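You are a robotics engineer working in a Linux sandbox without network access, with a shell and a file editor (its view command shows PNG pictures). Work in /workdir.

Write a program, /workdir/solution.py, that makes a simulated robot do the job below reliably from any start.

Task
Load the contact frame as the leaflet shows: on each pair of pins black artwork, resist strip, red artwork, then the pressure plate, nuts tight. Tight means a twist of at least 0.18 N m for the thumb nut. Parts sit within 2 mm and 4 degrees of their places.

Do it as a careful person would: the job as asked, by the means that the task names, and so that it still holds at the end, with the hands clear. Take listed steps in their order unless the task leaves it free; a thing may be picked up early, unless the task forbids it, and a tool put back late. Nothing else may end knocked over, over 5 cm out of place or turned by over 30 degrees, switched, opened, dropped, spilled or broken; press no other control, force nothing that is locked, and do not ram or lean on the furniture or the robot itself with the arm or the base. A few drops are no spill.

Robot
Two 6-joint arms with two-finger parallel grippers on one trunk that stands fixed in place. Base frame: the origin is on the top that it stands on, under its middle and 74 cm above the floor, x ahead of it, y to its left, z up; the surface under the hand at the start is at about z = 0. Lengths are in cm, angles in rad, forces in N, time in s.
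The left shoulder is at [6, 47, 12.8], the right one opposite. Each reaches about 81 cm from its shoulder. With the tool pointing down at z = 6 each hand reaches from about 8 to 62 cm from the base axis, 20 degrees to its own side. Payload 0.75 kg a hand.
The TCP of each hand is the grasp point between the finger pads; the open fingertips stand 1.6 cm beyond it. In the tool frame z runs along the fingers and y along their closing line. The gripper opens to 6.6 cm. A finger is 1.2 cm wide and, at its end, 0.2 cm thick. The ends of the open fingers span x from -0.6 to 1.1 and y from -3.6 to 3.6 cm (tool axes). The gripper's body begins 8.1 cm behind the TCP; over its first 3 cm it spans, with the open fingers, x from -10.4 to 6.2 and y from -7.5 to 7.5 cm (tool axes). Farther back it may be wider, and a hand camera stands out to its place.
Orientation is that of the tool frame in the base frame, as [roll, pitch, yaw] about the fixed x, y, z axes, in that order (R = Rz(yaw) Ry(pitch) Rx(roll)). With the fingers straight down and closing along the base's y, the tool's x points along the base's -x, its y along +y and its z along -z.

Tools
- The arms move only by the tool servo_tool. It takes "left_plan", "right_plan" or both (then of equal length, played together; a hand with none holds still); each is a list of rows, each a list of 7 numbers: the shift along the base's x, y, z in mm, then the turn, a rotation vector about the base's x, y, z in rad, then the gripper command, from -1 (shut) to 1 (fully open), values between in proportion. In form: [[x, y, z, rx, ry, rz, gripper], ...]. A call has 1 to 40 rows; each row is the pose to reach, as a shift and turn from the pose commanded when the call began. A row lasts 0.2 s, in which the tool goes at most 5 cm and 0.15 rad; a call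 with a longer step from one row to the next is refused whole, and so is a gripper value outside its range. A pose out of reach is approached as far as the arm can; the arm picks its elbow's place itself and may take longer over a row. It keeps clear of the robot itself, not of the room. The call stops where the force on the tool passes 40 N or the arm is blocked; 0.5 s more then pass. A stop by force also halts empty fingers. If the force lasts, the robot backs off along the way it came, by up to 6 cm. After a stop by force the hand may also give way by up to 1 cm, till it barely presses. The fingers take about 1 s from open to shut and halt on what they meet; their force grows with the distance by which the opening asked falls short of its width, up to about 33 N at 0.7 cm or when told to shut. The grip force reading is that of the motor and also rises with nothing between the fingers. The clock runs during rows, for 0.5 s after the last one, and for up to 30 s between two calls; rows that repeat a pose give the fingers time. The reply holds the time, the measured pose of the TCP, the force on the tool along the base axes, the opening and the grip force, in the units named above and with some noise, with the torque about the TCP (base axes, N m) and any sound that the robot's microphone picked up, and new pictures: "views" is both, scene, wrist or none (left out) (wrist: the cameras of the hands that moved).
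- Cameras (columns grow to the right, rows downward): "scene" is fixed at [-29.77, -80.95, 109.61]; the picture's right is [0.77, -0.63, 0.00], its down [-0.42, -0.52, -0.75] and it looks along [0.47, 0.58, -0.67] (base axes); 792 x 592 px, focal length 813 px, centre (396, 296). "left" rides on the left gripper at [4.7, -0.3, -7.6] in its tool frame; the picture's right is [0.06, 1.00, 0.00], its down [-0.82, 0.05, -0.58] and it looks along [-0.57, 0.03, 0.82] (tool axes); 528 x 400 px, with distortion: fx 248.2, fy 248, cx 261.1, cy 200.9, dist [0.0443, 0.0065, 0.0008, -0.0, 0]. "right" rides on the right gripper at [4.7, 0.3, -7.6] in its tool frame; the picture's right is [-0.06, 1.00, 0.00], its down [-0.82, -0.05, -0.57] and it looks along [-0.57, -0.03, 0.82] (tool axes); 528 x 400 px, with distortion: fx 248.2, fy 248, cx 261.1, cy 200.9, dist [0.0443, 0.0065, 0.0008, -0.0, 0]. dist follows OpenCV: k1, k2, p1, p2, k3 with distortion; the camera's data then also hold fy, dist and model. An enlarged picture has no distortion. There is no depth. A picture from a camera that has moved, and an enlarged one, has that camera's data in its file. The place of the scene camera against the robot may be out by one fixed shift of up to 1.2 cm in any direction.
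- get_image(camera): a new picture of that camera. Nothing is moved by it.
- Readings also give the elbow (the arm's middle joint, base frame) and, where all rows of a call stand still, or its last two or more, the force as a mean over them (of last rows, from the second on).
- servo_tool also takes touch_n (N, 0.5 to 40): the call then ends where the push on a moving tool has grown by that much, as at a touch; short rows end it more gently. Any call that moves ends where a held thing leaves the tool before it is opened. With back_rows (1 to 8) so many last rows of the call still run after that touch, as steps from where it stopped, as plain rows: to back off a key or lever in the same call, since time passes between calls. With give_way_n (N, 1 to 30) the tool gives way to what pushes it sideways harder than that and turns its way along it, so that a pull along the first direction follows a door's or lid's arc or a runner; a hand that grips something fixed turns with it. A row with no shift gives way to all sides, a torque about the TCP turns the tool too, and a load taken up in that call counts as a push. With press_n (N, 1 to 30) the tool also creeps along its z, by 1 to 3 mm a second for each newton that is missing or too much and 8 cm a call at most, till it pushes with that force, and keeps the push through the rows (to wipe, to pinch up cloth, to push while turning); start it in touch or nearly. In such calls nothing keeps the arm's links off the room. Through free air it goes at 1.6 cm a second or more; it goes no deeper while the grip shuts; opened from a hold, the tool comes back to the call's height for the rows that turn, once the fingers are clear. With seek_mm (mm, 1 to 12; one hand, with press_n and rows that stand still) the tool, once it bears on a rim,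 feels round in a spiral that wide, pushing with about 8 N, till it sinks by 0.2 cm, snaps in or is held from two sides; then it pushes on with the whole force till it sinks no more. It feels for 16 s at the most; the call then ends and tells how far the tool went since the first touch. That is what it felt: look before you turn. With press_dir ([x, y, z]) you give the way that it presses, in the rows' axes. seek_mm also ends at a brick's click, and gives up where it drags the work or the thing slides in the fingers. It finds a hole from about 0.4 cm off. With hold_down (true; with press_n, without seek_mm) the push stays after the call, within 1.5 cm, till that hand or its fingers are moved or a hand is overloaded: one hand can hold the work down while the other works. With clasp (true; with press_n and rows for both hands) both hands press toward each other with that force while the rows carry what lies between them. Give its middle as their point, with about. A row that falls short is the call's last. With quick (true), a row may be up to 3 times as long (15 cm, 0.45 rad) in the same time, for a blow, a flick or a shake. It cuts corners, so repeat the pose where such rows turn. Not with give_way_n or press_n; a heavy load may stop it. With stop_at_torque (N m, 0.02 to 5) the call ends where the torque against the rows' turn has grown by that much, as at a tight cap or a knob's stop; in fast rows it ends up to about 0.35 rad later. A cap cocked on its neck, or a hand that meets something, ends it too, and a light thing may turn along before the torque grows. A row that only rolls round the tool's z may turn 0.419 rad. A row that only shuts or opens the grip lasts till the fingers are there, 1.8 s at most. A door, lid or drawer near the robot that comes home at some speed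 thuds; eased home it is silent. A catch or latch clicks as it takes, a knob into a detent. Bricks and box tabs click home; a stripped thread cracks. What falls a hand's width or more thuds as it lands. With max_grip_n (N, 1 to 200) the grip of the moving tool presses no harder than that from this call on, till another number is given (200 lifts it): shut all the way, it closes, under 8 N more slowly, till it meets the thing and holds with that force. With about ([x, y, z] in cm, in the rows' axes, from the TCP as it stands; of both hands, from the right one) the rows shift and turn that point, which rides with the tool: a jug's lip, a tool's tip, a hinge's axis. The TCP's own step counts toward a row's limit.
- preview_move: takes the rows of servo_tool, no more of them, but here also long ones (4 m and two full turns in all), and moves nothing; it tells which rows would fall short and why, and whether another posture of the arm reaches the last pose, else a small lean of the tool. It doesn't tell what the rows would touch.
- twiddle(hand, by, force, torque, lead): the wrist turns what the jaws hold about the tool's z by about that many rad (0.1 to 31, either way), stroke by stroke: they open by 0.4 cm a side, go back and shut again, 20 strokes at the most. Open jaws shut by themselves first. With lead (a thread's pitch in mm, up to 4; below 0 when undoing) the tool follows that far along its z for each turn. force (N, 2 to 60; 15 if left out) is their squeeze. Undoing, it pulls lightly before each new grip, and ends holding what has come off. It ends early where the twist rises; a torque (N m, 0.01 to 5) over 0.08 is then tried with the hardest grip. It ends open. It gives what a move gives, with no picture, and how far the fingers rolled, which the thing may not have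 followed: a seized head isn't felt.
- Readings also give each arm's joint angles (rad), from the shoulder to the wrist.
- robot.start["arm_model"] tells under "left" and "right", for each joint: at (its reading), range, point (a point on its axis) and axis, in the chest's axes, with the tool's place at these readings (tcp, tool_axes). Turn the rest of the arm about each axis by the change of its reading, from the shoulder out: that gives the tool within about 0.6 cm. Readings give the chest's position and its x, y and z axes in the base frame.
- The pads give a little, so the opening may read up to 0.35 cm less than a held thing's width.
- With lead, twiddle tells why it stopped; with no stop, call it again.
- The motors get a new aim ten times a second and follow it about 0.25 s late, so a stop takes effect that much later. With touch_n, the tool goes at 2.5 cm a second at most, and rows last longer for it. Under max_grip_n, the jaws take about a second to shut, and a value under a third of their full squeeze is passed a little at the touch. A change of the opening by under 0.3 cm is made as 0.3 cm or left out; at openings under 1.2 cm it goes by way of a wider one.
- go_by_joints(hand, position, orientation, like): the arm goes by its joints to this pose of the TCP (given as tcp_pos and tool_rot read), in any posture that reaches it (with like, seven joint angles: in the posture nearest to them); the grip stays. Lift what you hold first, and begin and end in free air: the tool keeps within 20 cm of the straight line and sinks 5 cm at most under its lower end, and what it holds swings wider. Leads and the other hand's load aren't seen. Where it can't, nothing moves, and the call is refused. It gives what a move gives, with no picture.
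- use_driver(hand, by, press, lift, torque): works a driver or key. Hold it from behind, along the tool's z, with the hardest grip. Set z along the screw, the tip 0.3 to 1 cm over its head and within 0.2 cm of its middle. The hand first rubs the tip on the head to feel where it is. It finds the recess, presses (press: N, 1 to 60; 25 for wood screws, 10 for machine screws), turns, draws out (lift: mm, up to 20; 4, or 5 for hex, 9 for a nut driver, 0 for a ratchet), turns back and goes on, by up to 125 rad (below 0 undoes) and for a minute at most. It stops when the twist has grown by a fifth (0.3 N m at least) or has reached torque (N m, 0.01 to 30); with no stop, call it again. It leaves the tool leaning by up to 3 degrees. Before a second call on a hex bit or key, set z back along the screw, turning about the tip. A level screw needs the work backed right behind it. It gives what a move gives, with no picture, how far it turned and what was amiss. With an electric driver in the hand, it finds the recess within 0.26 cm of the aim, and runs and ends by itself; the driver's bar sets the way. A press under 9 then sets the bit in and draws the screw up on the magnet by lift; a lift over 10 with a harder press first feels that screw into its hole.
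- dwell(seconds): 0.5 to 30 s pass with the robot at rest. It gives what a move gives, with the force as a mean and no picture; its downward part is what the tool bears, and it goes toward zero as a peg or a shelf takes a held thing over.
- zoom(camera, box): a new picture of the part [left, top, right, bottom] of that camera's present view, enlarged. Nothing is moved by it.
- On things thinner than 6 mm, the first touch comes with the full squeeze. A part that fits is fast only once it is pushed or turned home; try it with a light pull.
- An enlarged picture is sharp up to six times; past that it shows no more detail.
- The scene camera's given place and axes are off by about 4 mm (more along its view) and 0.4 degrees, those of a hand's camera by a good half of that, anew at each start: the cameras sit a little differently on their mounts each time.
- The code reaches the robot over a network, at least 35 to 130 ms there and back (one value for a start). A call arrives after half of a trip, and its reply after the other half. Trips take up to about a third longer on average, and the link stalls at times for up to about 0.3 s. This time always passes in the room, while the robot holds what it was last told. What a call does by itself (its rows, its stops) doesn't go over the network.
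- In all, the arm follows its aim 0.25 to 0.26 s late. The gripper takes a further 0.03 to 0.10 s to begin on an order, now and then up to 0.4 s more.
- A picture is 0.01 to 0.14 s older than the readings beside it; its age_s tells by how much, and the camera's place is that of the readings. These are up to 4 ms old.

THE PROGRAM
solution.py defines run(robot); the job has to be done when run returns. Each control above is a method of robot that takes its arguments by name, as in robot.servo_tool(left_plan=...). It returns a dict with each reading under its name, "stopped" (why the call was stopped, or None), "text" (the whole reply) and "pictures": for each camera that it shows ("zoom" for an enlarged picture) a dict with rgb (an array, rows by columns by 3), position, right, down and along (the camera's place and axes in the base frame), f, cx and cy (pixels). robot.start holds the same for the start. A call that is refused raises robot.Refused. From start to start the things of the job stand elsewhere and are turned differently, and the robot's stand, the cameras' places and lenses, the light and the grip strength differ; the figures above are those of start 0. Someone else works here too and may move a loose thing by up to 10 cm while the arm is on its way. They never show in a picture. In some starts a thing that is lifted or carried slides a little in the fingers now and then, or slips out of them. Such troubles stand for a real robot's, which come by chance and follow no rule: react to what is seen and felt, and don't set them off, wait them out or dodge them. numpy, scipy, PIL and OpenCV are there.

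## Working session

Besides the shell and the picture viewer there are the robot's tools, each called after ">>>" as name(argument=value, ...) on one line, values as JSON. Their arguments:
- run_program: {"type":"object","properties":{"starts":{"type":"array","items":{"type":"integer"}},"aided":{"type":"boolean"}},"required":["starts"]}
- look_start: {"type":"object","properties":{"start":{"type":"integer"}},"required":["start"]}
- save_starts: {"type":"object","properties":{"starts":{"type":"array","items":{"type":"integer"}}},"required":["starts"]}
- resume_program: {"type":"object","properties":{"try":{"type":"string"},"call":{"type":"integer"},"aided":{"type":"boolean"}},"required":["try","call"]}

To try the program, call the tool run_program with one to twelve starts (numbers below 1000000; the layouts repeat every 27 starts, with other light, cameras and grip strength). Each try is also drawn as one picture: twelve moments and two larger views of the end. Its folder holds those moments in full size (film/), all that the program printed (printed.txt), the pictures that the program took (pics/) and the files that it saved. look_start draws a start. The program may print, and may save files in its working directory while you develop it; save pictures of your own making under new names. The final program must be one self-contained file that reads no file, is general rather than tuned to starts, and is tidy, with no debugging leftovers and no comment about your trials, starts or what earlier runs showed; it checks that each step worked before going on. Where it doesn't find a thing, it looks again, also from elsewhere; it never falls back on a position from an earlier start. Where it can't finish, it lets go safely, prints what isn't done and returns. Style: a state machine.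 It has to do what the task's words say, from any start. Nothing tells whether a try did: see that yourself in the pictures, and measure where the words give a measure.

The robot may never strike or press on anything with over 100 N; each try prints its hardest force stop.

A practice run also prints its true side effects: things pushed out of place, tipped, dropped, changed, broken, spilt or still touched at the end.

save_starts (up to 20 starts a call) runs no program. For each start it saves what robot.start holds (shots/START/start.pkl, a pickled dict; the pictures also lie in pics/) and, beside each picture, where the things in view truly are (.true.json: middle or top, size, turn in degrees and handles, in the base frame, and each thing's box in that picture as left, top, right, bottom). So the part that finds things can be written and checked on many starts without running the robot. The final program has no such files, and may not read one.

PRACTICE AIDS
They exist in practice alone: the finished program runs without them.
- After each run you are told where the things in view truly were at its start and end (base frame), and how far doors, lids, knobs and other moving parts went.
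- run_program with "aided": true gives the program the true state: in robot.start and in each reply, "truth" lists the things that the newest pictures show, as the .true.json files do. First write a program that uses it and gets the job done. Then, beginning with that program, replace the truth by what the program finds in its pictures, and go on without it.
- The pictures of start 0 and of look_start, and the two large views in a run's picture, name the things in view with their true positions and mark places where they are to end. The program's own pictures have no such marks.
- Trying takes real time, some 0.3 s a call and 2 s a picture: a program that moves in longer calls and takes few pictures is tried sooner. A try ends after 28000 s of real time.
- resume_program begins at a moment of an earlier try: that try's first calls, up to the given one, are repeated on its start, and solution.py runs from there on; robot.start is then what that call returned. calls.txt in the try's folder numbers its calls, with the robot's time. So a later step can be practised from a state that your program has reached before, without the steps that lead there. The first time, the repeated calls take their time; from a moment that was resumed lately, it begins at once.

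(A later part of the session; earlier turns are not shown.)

```bash
cd /workdir && wc -l src/*.py && cat mk.sh && cat src/10_geom.py src/20_edges.py
```

```text
   81 src/10_geom.py
  276 src/20_edges.py
  125 src/30_shapes.py
  102 src/33_kinds.py
  117 src/35_search.py
  412 src/40_arm.py
   90 src/50_bench.py
  330 src/60_hand.py
  221 src/70_job.py
 1754 total
#!/bin/bash
# usage: mk.sh [dev tail files]
cd /workdir
python3 - "$@" <<'P'
import glob,sys
parts=[open(f).read().strip('\n') for f in sorted(glob.glob('src/*.py'))+sys.argv[1:]]
open('solution.py','w').write('\n\n\n'.join(parts)+'\n')
P
python3 -c "import ast;ast.parse(open('solution.py').read())" && wc -l solution.py
import copy
from dataclasses import dataclass
from enum import Enum, auto
from itertools import chain, product

import cv2
import numpy as np
from scipy.spatial.transform import Rotation

# ---------------------------------------------------------------------------
# Geometry. Lengths are in cm, poses are 4 x 4 matrices.
# ---------------------------------------------------------------------------

X_AXIS, Y_AXIS, Z_AXIS = np.eye(3)
DEG = np.pi / 180


def unit(v):
    v = np.asarray(v, float)
    return v / np.maximum(np.linalg.norm(v, axis=-1, keepdims=True), 1e-12)


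def norm(v):
    return float(np.linalg.norm(v))


def wrap(angle, period=2 * np.pi):
    return (angle + period / 2) % period - period / 2


def rot(vector):
    return cv2.Rodrigues(np.asarray(vector, float))[0]


def rot_vector(R):
    return Rotation.from_matrix(R).as_rotvec()


def pose(position=(0, 0, 0), R=None):
    T = np.eye(4)
    T[:3, 3] = position
    if R is not None:
        T[:3, :3] = R
    return T


def shift(x=0.0, y=0.0, z=0.0):
    return pose((x, y, z))


def turn(axis, angle):
    return pose(R=rot(np.asarray(axis) * angle))


def flat_pose(x, y, z, yaw):
    return pose((x, y, z), rot(Z_AXIS * yaw))


def inv(T):
    return pose(-T[:3, :3].T @ T[:3, 3], T[:3, :3].T)


def apply(T, points):
    return np.asarray(points, float) @ T[:3, :3].T + T[:3, 3]


def yaw_of(T):
    return float(np.arctan2(T[1, 0], T[0, 0]))


def tilt_of(T):
    return float(np.arccos(np.clip(T[2, 2], -1, 1)))


def pose_gap(A, B):
    """Shift and rotation vector, in base axes, that lead from pose A to pose B."""
    return np.r_[B[:3, 3] - A[:3, 3], rot_vector(B[:3, :3] @ A[:3, :3].T)]


def moved(T, gap):
    return pose(T[:3, 3] + gap[:3], rot(gap[3:]) @ T[:3, :3])


# ---------------------------------------------------------------------------
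# Pictures, and fitting a part's edges to them
# ---------------------------------------------------------------------------

# How (red, green, blue) change from outside an edge to inside it, under the safelight.
BRIGHT, DARK, RED, EITHER = (0.4, 0.9, 0.15), (-0.7, -0.7, 0.0), (0.25, -0.62, 0.75), (0.0, 0.0, 0.0)


class View:
    """One picture with its lens. Points are given in the camera's own axes."""

    def __init__(self, picture):
        self.rgb = picture["rgb"]
        self.size = np.array(self.rgb.shape[1::-1])
        axes = np.c_[picture["right"], picture["down"], picture["along"]]
        self.read_pose = pose(picture["position"], Rotation.from_matrix(axes).as_matrix())
        self.f = np.array([picture["f"], picture.get("fy", picture["f"])], float)
        self.centre = np.array([picture["cx"], picture["cy"]], float) - 0.5
        self.dist = np.array(picture.get("dist", np.zeros(5)), float)
        self.free = np.ones(self.rgb.shape[:2], np.uint8)
        self.blockers = []
        self.smoothed = {}

    def pixels(self, points):
        xy = points[..., :2] / np.maximum(points[..., 2:], 0.05)
        if self.dist.any():
            k1, k2, p1, p2, k3 = self.dist
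            x, y = xy[..., 0], xy[..., 1]
            r2 = np.minimum(x * x + y * y, 4.0)
            gain = 1 + r2 * (k1 + r2 * (k2 + r2 * k3))
            xy = np.stack([x * gain + 2 * p1 * x * y + p2 * (r2 + 2 * x * x),
                           y * gain + p1 * (r2 + 2 * y * y) + 2 * p2 * x * y], -1)
        return xy * self.f + self.centre

    def shows(self, pixels, margin=3):
        inside = np.all((pixels >= margin) & (pixels <= self.size - 1 - margin), -1)
        at = np.clip(np.rint(pixels), 0, self.size - 1).astype(int)
        return inside & (self.free[at[..., 1], at[..., 0]] > 0)

    def sample(self, pixels, blur=0.8):
        """The smoothed colours at these pixels."""
        if blur not in self.smoothed:
            self.smoothed[blur] = cv2.GaussianBlur(self.rgb.astype(np.float32), (0, 0), blur)
        grid = pixels.reshape(-1, pixels.shape[-2], 2).astype(np.float32)
        values = cv2.remap(self.smoothed[blur], grid, None, cv2.INTER_LINEAR,
                           borderMode=cv2.BORDER_REPLICATE)
        return values.reshape(*pixels.shape[:-1], 3)


@dataclass
class Edges:
    """Points on edges, with the edge's direction, the way to its inside, and its look."""
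    at: np.ndarray
    along: np.ndarray
    inward: np.ndarray
    tone: np.ndarray
    weight: np.ndarray

    @staticmethod
    def make(at, along, inward, tone, weight):
        def each(v):
            return np.broadcast_to(np.asarray(v, float), (len(at), np.shape(v)[-1]))
        return Edges(at, each(along), each(inward), each(tone), np.full(len(at), float(weight)))

    @staticmethod
    def join(parts):
        return Edges(*(np.concatenate(column) for column in zip(*(p.columns() for p in parts))))

    def columns(self):
        return self.at, self.along, self.inward, self.tone, self.weight

    def only(self, keep):
        return Edges(*(column[keep] for column in self.columns()))

    def placed(self, T):
        R = T[:3, :3].T
        return Edges(apply(T, self.at), self.along @ R, self.inward @ R, self.tone, self.weight)


def line(a, b, inward, tone, weight=1.0, step=0.2, trim=0.1):
    a, b = np.asarray(a, float), np.asarray(b, float)
    length = norm(b - a)
    s = np.linspace(trim, length - trim, max(2, int(length / step)))
    return Edges.make(a + np.outer(s, unit(b - a)), unit(b - a), inward, tone, weight)


def circle(centre, radius, tone, weight=1.0, count=24):
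    angle = (np.arange(count) + 0.5) * 2 * np.pi / count
    out = np.c_[np.cos(angle), np.sin(angle), np.zeros(count)]
    return Edges.make(np.asarray(centre) + radius * out, np.cross(Z_AXIS, out), -out, tone, weight)


def box_outline(eye, centre, half, z_range, tone, weight=1.0, step=0.2, silhouette=False):
    """A block's top edges; with silhouette, the lower edge of each side that faces the eye."""
    centre, parts = np.array([*centre, 0.0]), []
    for k, axis, other in ((0, X_AXIS, Y_AXIS), (1, Y_AXIS, X_AXIS)):
        for out in (axis, -axis):
            middle = centre + out * half[k]
            facing = (eye - middle) @ out > 0
            middle = middle + Z_AXIS * z_range[0 if facing and silhouette else 1]
            parts.append(line(middle - other * half[1 - k], middle + other * half[1 - k],
                              -out, tone, weight, step))
    return Edges.join(parts)


def rod_sides(eye, foot, radius, z_range, tone, weight=1.0, step=0.1):
    """The two outlines of an upright cylinder."""
    foot = np.array([*foot, 0.0])
    to_eye = (eye - foot) * (1, 1, 0)
    cos = min(radius / max(norm(to_eye), 1e-6), 1.0)
    parts = []
    for side in (-1, 1):
        out = rot(Z_AXIS * side * np.arccos(cos)) @ unit(to_eye)
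        a, b = (foot + out * radius + Z_AXIS * z for z in z_range)
        parts.append(line(a, b, -out, tone, weight, step, trim=0.05))
    edges = Edges.join(parts)
    return edges.only(np.full(len(edges.at), cos < 0.4))


@dataclass
class Solid:
    """A block or an upright rod, which hides what lies behind it and is in the hand's way."""
    T: np.ndarray
    half: tuple
    round: bool = False

    def placed(self, T):
        return Solid(T @ self.T, self.half, self.round)

    def distance(self, points):
        local = np.abs(apply(inv(self.T), points))
        if self.round:
            local[:, 0], local[:, 1] = np.hypot(local[:, 0], local[:, 1]), 0
        beyond = local - self.half
        return np.linalg.norm(np.maximum(beyond, 0), axis=1) + np.minimum(beyond.max(1), 0)

    def hides(self, eye, points, margin):
        back = inv(self.T)
        start = apply(back, eye)
        ray = apply(back, points) - start
        ray[np.abs(ray) < 1e-9] = 1e-9
        half = np.asarray(self.half) + margin
        ends = (np.stack([-half, half])[:, None] - start) / ray
        enter, leave = ends.min(0).max(1), ends.max(0).min(1)
        if self.round:
            a, b = (ray[:, :2] ** 2).sum(1), ray[:, :2] @ start[:2]
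            root = b * b - a * (start[:2] @ start[:2] - half[0] ** 2)
            spread = np.sqrt(np.maximum(root, 0))
            enter = np.maximum(enter, (-b - spread) / a)
            leave = np.where(root > 0, np.minimum(leave, (-b + spread) / a), -1)
        return (enter < leave) & (leave > 0) & (enter < 1)


def block(centre, half, z_range, round=False):
    low, high = z_range
    return Solid(shift(*centre, (low + high) / 2), (*half, (high - low) / 2), round)


def rod(centre, radius, z_range):
    return block(centre, (radius, radius), z_range, round=True)


def in_sight(eye, points, solids, margin):
    return ~np.any([np.zeros(len(points))] + [solid.hides(eye, points, margin) for solid in solids], 0)


def seen_edges(shape, eye):
    """The edges of a shape that it does not itself hide from eye (in its own axes)."""
    edges = shape.edges(eye)
    return edges.only(in_sight(eye, edges.at, shape.solids, -0.02))


def project_edges(view, edges, T):
    """Pixel and inward pixel normal of each edge point, and whether the picture shows it."""
    placed = edges.placed(T)
    pixels = view.pixels(placed.at)
    tangent = unit(view.pixels(placed.at + 0.01 * placed.along) - pixels)
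    normal = np.c_[-tangent[:, 1], tangent[:, 0]]
    inward = view.pixels(placed.at + 0.01 * placed.inward) - pixels
    normal *= np.where((normal * inward).sum(1) < 0, -1, 1)[:, None]
    clear = in_sight(np.zeros(3), placed.at, view.blockers, 0.12)
    return pixels, normal, clear & view.shows(pixels) & (placed.at[:, 2] > 1)


def edge_strength(view, pixels, normal, tone, offsets, blur):
    """The step in colour, of the expected kind, at each offset along each normal."""
    tangent = np.c_[-normal[:, 1], normal[:, 0]]
    spacing = offsets[1] - offsets[0]
    steps = np.r_[offsets - spacing / 2, offsets[-1] + spacing / 2]
    track = pixels[:, None] + normal[:, None] * steps[:, None]
    values = sum(view.sample(track + tangent[:, None] * k * blur, blur) for k in (-2, 0, 2)) / 3
    slope = np.diff(values, axis=1) / spacing * blur
    strength = np.where(tone.any(1)[:, None], np.maximum((slope * tone[:, None]).sum(2), 0),
                        np.linalg.norm(slope, axis=2))
    return strength * view.shows(track[:, 1:], 1)


def edge_candidates(view, pixels, normal, tone, reach):
    """Offsets and credibility of the three clearest edges along each normal."""
    blur = 0.8 if reach <= 5 else 1.3 if reach <= 14 else 2.2
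    spacing = 1.0 if reach <= 14 else 2.0
    offsets = np.arange(-reach - spacing, reach + 1.5 * spacing, spacing)
    strength = edge_strength(view, pixels, normal, tone, offsets, blur)
    before, here, after = strength[:, :-2], strength[:, 1:-1], strength[:, 2:]
    peak = np.where((here > before) & (here >= after), here, 0)
    fine = 0.5 * (before - after) / np.minimum(before - 2 * here + after, -1e-6)
    best = np.argsort(-peak, axis=1)[:, :3]
    where = np.take_along_axis(offsets[1:-1] + spacing * np.clip(fine, -0.5, 0.5), best, 1)
    peak = np.take_along_axis(peak, best, 1)
    credit = peak ** 2 / (peak ** 2 + 2.5 ** 2) * np.sqrt(peak / np.maximum(peak[:, :1], 1e-6))
    return where, credit


@dataclass
class Fit:
    T: np.ndarray           # the shape's pose in camera axes
    shown: float            # share of its edges that lie in the pictures
    support: float          # share of those that the pictures confirm
    covariance: np.ndarray  # of shift and turn, in the shape's own axes

    def confirms(self, shown, support=0.7):
        return self.shown > shown and self.support > support

    @property
    def spread(self):
        """How uncertain the shape's place is, across the line of sight."""
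        across = np.cross(np.eye(3), unit(inv(self.T)[:3, 3]))
        return float(np.sqrt(np.trace(across @ self.covariance[:3, :3] @ across.T)))


def fit_shape(views, shape, T, freedom, reach):
    """Moves a shape, from pose T in camera axes, onto its edges in views from one camera place.

    freedom gives the expected deviation along and about the shape's own axes,
    reach how far edges are sought at first (cm, at the shape).
    """
    anchor, prior = T, np.diag(1 / np.asarray(freedom, float) ** 2)
    for reach in np.geomspace(reach, 0.07, round(1.6 * np.log(reach / 0.07)) + 1):
        edges, found = seen_edges(shape, inv(T)[:3, 3]), []
        for view in views:
            pixels, normal, shown = project_edges(view, edges, T)
            if shown.sum() < 3:
                continue
            part = edges.only(shown)
            scale = view.f[0] / np.median(apply(T, part.at)[:, 2])
            width = max(2.0, np.ceil(reach * scale))
            offsets, credit = edge_candidates(view, pixels[shown], normal[shown], part.tone, width)
            base = (pixels[shown] * normal[shown]).sum(1)
            noise = 0.35 + 0.004 * scale
            found.append((view, part, normal[shown], base[:, None] + offsets, credit, width, noise))
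        if not found:
            return Fit(T, 0.0, 0.0, np.linalg.inv(prior))
        for narrowing in (0.6, 0.45, 0.33, 0.25, 0.2):
            off = inv(anchor) @ T
            information = prior.copy()
            pull = -prior @ np.r_[off[:3, 3], rot_vector(off[:3, :3])]
            support, count = 0.0, 0
            for view, part, normal, targets, credit, width, noise in found:
                points = apply(T, part.at)
                miss = targets - (view.pixels(points) * normal).sum(1)[:, None]
                sigma = max(width * narrowing, 1.6 * noise)
                share = credit * np.exp(-0.5 * (miss / sigma) ** 2)
                share /= share.sum(1, keepdims=True) + 0.15
                nf = normal * view.f / points[:, 2:]
                slope = np.c_[nf, -(nf * points[:, :2]).sum(1) / points[:, 2]] @ T[:3, :3]
                J = np.c_[slope, np.cross(part.at, slope)]
                weight = part.weight / max(sigma, 2.5 * noise) ** 2
                information += (J * (share.sum(1) * weight)[:, None]).T @ J
                pull += J.T @ ((share * miss).sum(1) * weight)
                support += (credit * (np.abs(miss) < 3 * noise)).max(1) @ part.weight
                count += part.weight.sum()
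            step = np.linalg.solve(information, pull)
            T = T @ pose(step[:3], rot(step[3:]))
    return Fit(T, count / edges.weight.sum() / len(views), support / count, np.linalg.inv(information))
```

```bash
cd /workdir && cat src/30_shapes.py src/33_kinds.py
```

```text
# ---------------------------------------------------------------------------
# The things' shapes. Each has its origin in the middle of its underside.
# ---------------------------------------------------------------------------


def reverse(tone):
    return -np.asarray(tone)


class Pin:
    radius, length = 0.397, 3.4

    def __init__(self, sunk=0.0):
        self.sunk = sunk
        self.solids = [rod((0, 0), self.radius, (sunk, self.length - 0.12))]

    def edges(self, eye):
        top = circle((0, 0, self.length), 0.275, EITHER, count=12)
        rim = circle((0, 0, self.length - 0.12), self.radius, EITHER, count=16)
        sides = rod_sides(eye, (0, 0), self.radius, (self.sunk + 0.1, self.length - 0.2), EITHER)
        return Edges.join([top, rim, sides])


class HeldPin(Pin):
    """A pin between the fingers, which shows both its ends."""

    def edges(self, eye):
        return Edges.join([circle((0, 0, 0.12), self.radius, EITHER, count=32),
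                           circle((0, 0, self.length), 0.275, EITHER),
                           circle((0, 0, self.length - 0.12), self.radius, EITHER),
                           rod_sides(eye, (0, 0), self.radius, (0.15, 1.6), EITHER)])


class Holder:
    half, top = (7.8, 1.4), 1.4
    sockets = [(x, 0.0, 0.4) for x in (-6.0, -2.0, 2.0, 6.0)]
    solids = [block((0, 0), half, (0, top))]

    def edges(self, eye):
        return box_outline(eye, (0, 0), self.half, (0, self.top), DARK, silhouette=True)


class Frame:
    half, base, top, stud_top = (7.98, 11.98), 1.135, 2.4, 5.4
    beds, studs = (-5.0, 5.0), (-10.0, 10.0)
    sockets = [(x, y, 1.2) for y in (-5.0, 5.0) for x in (-5.6, 5.6)]
    body = ([block((0, 0), half, (0, base))] + [block((0, y), (6.9, 1.9), (1.2, 2.4)) for y in beds]
            + [rod((0, y), 0.3, (1.2, 5.34)) for y in studs])

    def __init__(self, seats=()):
        self.seats = seats

    @property
    def solids(self):
        return self.body + [solid.placed(shift(*seat.at))
                            for seat in self.seats if seat.filled for solid in seat.shape.solids]

    def edges(self, eye):
        parts = [box_outline(eye, (0, 0), self.half, (0, self.base), BRIGHT, 0.4, 0.3)]
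        for y in self.beds:
            stack = [seat for seat in self.seats if seat.filled and seat.at[:2] == (0, y)]
            parts.append(stack[-1].shape.outline(eye, 0.3).placed(shift(*stack[-1].at)) if stack
                         else box_outline(eye, (0, y), (6.9, 1.9), (0, self.top), BRIGHT))
        parts += [rod_sides(eye, (0, y), 0.3, (1.5, 5.3), EITHER, 0.5) for y in self.studs]
        for seat in self.seats[:len(self.sockets)]:
            parts.append(seat.shape.edges(eye - seat.at).placed(shift(*seat.at)) if seat.filled
                         else circle((*seat.at[:2], self.top), 0.4, DARK))
        return Edges.join(parts)


class Strip:
    """An artwork or a resist strip; its length lies along x."""
    half, holes = (6.75, 2.5), (-5.6, 5.6)

    def __init__(self, tone, thickness, face, hole):
        self.tone, self.top, self.face, self.hole = tone, thickness, face, hole
        self.solids = [block((0, 0), self.half, (0, thickness))]

    def outline(self, eye, weight=1.0):
        return box_outline(eye, (0, 0), self.face, (0, self.top), self.tone, weight)

    def edges(self, eye):
        parts = [self.outline(eye)]
        parts += [circle((x, 0, self.top), self.hole, reverse(self.tone)) for x in self.holes]
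        return Edges.join(parts)


class Berth:
    """The stretch of the two rails on which one strip lies."""
    top = 1.4
    solids = [block((x, 0), (0.55, 4.0), (0, 1.4)) for x in (-3.6, 3.6)]


class Plate:
    """The pressure plate; its length lies along y and its handle along x."""
    half, top, handle_top = (4.2, 11.8), 0.8, 3.4
    solids = ([block((0, y), (4.2, half), (0, 0.8)) for y, half in ((-9.9, 1.9), (0, 2.0), (9.9, 1.9))]
              + [block((x, 0), (0.35, 11.8), (0, 0.8)) for x in (-3.85, 3.85)]
              + [block((0, 0), (2.5, 0.7), (top, handle_top))])

    def edges(self, eye):
        parts = [box_outline(eye, (0, 0), self.half, (0, self.top), DARK, silhouette=True)]
        parts += [box_outline(eye, (0, y), (3.5, 3.0), (self.top, 0), reverse(DARK), silhouette=True)
                  for y in (-5.0, 5.0)]
        return Edges.join(parts)


class Nut:
    radius, top, pitch, ribs = 1.28, 1.6, 0.1, 24
    solids = [rod((0, 0), radius, (0, top - 0.05))]

    def edges(self, eye):
        return Edges.join([circle((0, 0, self.top), 1.26, EITHER, count=48),
                           circle((0, 0, self.top), 0.335, DARK)])


class Leaflet:
    """The board that leans back along x, with its origin in the middle of its lower edge."""
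    face = shift(z=0.3) @ turn(Y_AXIS, 30 * DEG)
    solids = [block((0.3, 0), (0.3, 21.0), (0, 29.7)).placed(face)]

    def edges(self, eye):
        parts = [line((0, -21, 0), (0, 21, 0), Z_AXIS, BRIGHT, step=0.5)]
        parts += [line((0, y, 0), (0, y, 15), -y * Y_AXIS / 21, BRIGHT, step=0.3) for y in (-21, 21)]
        return Edges.join(parts).placed(self.face)
# ---------------------------------------------------------------------------
# The kinds of thing, how each is found and taken, and where it goes on the frame
# ---------------------------------------------------------------------------

TWO_WAYS = (0.0, np.pi)
ANY_WAY = tuple(np.arange(24) * np.pi / 12)
FULL_OPENING = 6.6


@dataclass(eq=False)
class Kind:
    name: str
    shape: object
    size: float                 # from its middle to its farthest edge
    colour: tuple = None
    levels: tuple = ()          # heights above the bench at which its edges are sought
    swing: float = np.pi / 2    # how far it is turned either way in that search
    match: float = 0.5          # the least share of its edges that a find must match
    support: float = 0.78       # the least share that must be confirmed once it is fitted
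    rests: tuple = (0.0,)       # heights at which it may lie, the likeliest first
    play: tuple = (1, 1, 1, 0.06, 0.06, 0.3)    # how far off it may be at a first look
    height: float = 0.0
    marks: tuple = ((0, 0, 0),)     # the points that have to meet their holes, pins or studs
    turns: tuple = TWO_WAYS     # turns about its upright that leave it the same
    holds: tuple = ()           # ways to take it, best first: cm off its middle, degrees of lean
    tips: float = 0.0           # height on the part to which the fingertips go
    width: float = 0.0          # what the fingers close on
    opening: float = FULL_OPENING
    force: float = 200.0

    @property
    def round(self):
        return self.turns is ANY_WAY


def strip_kind(name, colour, shape, support):
    return Kind(name, shape, 7.2, colour, levels=(1.0,), support=support, rests=(Berth.top, 0.0), height=shape.top,
                marks=tuple((x, 0, 0) for x in shape.holes), tips=-0.4, width=5.0, force=15.0,
                holds=((2, 20), (2, 30), (-2, 20), (-2, 30), (-5.2, 30), (-5.2, 36)))


BLACK = strip_kind("black artwork", DARK, Strip(DARK, 0.3, (6.7, 2.45), 0.55), 0.78)
RESIST = strip_kind("resist strip", BRIGHT, Strip(EITHER, 0.2, (6.75, 2.5), 0.45), 0.88)
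RED_FILM = strip_kind("red artwork", RED, Strip(RED, 0.3, (6.7, 2.45), 0.55), 0.78)
PIN = Kind("register pin", Pin(1.0), Pin.radius, rests=(Holder.sockets[0][2],),
           play=(1, 1, 0.05, 0.005, 0.005, 0.001), height=Pin.length, turns=ANY_WAY,
           holds=((0, 12), (0, 22), (0, 0), (0, 32)), tips=1.6, width=0.8, opening=2.8)
PLATE = Kind("pressure plate", Plate(), 12.5, DARK, levels=(0.0, Plate.top), height=Plate.handle_top,
             marks=tuple((0, y, 0) for y in Frame.studs),
             holds=((0, 15), (0, 25), (0, 0)), tips=1.3, width=1.4, opening=4.0)
NUT = Kind("thumb nut", Nut(), Nut.radius, BRIGHT, levels=(Nut.top,), swing=0.0, match=0.72,
           play=(1, 1, 1, 0.02, 0.02, 0.001), height=Nut.top, turns=ANY_WAY,
           holds=((0.1, 0), (0.1, 15), (0.1, 28), (0.1, -20), (0.1, -35)), tips=0.5, width=2.55, opening=4.8, force=20.0)
FRAME = Kind("contact frame", Frame(), 14.4, BRIGHT, levels=(Frame.base, Frame.top), support=0.7)
HOLDER = Kind("pin holder", Holder(), 7.9, DARK, levels=(0.0, Holder.top), match=0.7)
LEAFLET = Kind("leaflet", Leaflet(), 21.0, BRIGHT, levels=(0.3,), swing=0.5, match=0.75,
               play=(1, 3, 0.1, 0.01, 0.01, 0.3))
BERTH = Kind("strip rack", Berth(), 5.0)


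@dataclass(eq=False)
class Thing:
    kind: Kind
    T: np.ndarray
    shape: object = None
    spread: float = 0.0     # how uncertain its place was when it was found

    def __post_init__(self):
        self.shape = self.shape or self.kind.shape

    @property
    def at(self):
        return self.T[:3, 3]

    @property
    def solids(self):
        return [solid.placed(self.T) for solid in self.shape.solids]


@dataclass(eq=False)
class Seat:
    """A part's place in the frame's axes."""
    kind: Kind
    at: tuple
    entry: float    # how far above that place it first meets its hole, pins or studs
    let_go: float   # how far above that place the fingers open
    filled: bool = False
    twist: float = 0.0  # what a nut on it has been felt to withstand, in N m

    def __post_init__(self):
        self.shape = Pin(self.entry) if self.kind is PIN else self.kind.shape


def seats_in_order():
    pin_top, level = Frame.sockets[0][2] + Pin.length, Frame.top
    seats = [Seat(PIN, at, Frame.top - at[2], 0.15) for at in Frame.sockets]
    for kind in (BLACK, RESIST, RED_FILM):
        seats += [Seat(kind, (0, y, level), pin_top - level, 0.7) for y in Frame.beds]
        level += kind.height
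    seats.append(Seat(PLATE, (0, 0, level), Frame.stud_top - level, 0.0))
    level += Plate.top
    return seats + [Seat(NUT, (0, y, level), Frame.stud_top - level, 0.6) for y in Frame.studs]
```

```bash
cd /workdir && cat src/35_search.py
```

```text
# ---------------------------------------------------------------------------
# Searching a picture for a shape that may lie anywhere on the bench
# ---------------------------------------------------------------------------


def colour_of(view, shape, T):
    """Whether the picture is dark, red or bright just inside a shape's outline."""
    edges = seen_edges(shape, inv(T)[:3, 3])
    edges = edges.only((edges.tone == edges.tone[0]).all(1))
    pixels = view.pixels(apply(T, edges.at + 0.45 * edges.inward))
    red, green, blue = np.median(view.sample(pixels[None])[0, project_edges(view, edges, T)[2]], axis=0)
    if red < 0.75 * np.percentile(view.rgb[::4, ::4, 0], 90):
        return DARK if green < 0.4 * red else None
    if green < 0.55 * red and blue > 0.6 * green:
        return RED
    return BRIGHT if green > 0.44 * red else None


def at_rest(kind, camera, fit):
    """The pose that a fit gives, laid flat along the line of sight where that agrees with it."""
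    T, eye = camera @ fit.T, camera[:3, 3]
    top = apply(T, (0, 0, kind.height))
    doubt = norm(top - eye) if kind.holds else np.inf
    for rest in kind.rests:
        if abs(T[2, 3] - rest) < 0.03 * doubt and tilt_of(T) < 0.004 * doubt:
            top = eye + (top - eye) * (eye[2] - rest - kind.height) / (eye[2] - top[2])
            return flat_pose(*top[:2], rest, yaw_of(T))
    return T


class Overhead:
    """A part of the bench as one view shows it, redrawn from straight above."""
    STEP, WAYS = 0.2, 24

    def __init__(self, view, camera, middle, half):
        self.view, self.camera = view, camera
        spans = [np.arange(centre - half, centre + half, self.STEP) for centre in middle[:2]]
        self.grid = np.stack(np.meshgrid(*spans), -1)
        self.levels = {}

    def level(self, height):
        """Colour slopes along x and y of what lies at this height, and where the view shows it."""
        if height not in self.levels:
            points = apply(inv(self.camera), np.insert(self.grid, 2, height, axis=2))
            pixels = self.view.pixels(points)
            image = self.view.sample(pixels)
            slopes = [cv2.Sobel(image, cv2.CV_32F, dx, 1 - dx) / 8 for dx in (1, 0)]
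            self.levels[height] = slopes, self.view.shows(pixels) & (points[..., 2] > 1)
        return self.levels[height]

    def edge_map(self, heights, tone, way):
        """From 0 to 1: is there such an edge nearby, with its inside toward this way?"""
        angle, maps = way * 2 * np.pi / self.WAYS, []
        cos, sin = np.float32(np.cos(angle)), np.float32(np.sin(angle))
        for height in heights:
            (dx, dy), shown = self.level(height)
            across, along = dx * cos + dy * sin, dy * cos - dx * sin
            if any(tone):
                across, along = across @ np.float32(tone), np.abs(along @ np.float32(tone))
            else:
                across, along = (np.sqrt((v * v) @ np.ones(3, np.float32)) for v in (across, along))
            strength = np.maximum(across - 1.5 * along, 0)
            maps.append(np.where(shown, strength / (strength + 2 + 0.5 * along), np.float32(0.25)))
        return cv2.dilate(np.max(maps, axis=0), np.ones((2, 2), np.uint8))

    def matches(self, like):
        """The poses at which the level edges of a thing like this match best."""
        kind, edges = like.kind, seen_edges(like.shape, 1000 * Z_AXIS)
        level = np.flatnonzero(np.abs(edges.along[:, 2]) < 0.1)
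        edges = edges.only(level[::max(1, len(level) // 60)])
        pad, (rows, columns) = int(kind.size / self.STEP) + 2, self.grid.shape[:2]
        best, best_yaw, maps = np.zeros((rows, columns), np.float32), np.zeros((rows, columns)), {}
        for yaw in yaw_of(like.T) + np.linspace(-kind.swing, kind.swing, int(5 * kind.swing * kind.size) + 1):
            turned, score = edges.placed(turn(Z_AXIS, yaw)), np.zeros_like(best)
            ways = np.arctan2(turned.inward[:, 1], turned.inward[:, 0]) * self.WAYS / (2 * np.pi)
            cells = np.rint(turned.at[:, :2] / self.STEP).astype(int) + pad
            for (x, y), tone, way in zip(cells, edges.tone, np.rint(ways).astype(int) % self.WAYS):
                key = (tuple(tone), way)
                if key not in maps:
                    maps[key] = np.pad(self.edge_map(kind.levels, *key), pad, constant_values=0.25)
                score += maps[key][y:y + rows, x:x + columns]
            best_yaw[score > best] = yaw
            best = np.maximum(best, score)
        for _ in range(8):
            row, column = np.unravel_index(best.argmax(), best.shape)
            if best[row, column] > kind.match * len(edges.at):
                yield flat_pose(*self.grid[row, column], np.mean(kind.rests), best_yaw[row, column])
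            cv2.circle(best, (int(column), int(row)), int(2.0 / self.STEP), 0, -1)

    def find(self, like, shown=0.72):
        """The fits of the things like this one that the view shows, the best first."""
        kind, reach = like.kind, max(0.6, 0.25 * like.kind.size - 3)
        fits = [fit_shape([self.view], like.shape, inv(self.camera) @ T, kind.play, reach)
                for T in self.matches(like)]
        fits = sorted((fit for fit in fits if fit.support > kind.support and fit.shown > shown / 2),
                      key=lambda fit: -fit.support)

        def stands_alone(k):
            sight = unit(fits[k].T[:3, 3])
            return all(norm(np.cross(other.T[:3, 3], sight)) > 0.5 * kind.size + 1 for other in fits[:k])

        return [fit for k, fit in enumerate(fits) if fit.shown > shown and fit.spread < 0.5 and stands_alone(k)
                and kind.colour in (None, colour_of(self.view, like.shape, fit.T))]

    def things(self, kind):
        """All things of a kind that the view shows. Pins are sought in the sockets of their holder."""
        if kind is not PIN:
            return [Thing(kind, at_rest(kind, self.camera, fit), spread=fit.spread)
                    for fit in self.find(Thing(kind, np.eye(4)))]
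        found = []
        for holder in self.things(HOLDER):
            pins = [Thing(PIN, holder.T @ shift(*at), spread=holder.spread) for at in Holder.sockets]
            fits = [fit_shape([self.view], pin.shape, inv(self.camera) @ pin.T, 0.15 * np.array(PIN.play), 0.3)
                    for pin in pins]
            pins = [pin for pin, fit in zip(pins, fits) if fit.confirms(0.7)]
            found += [holder] + pins if pins else []
        return found
```

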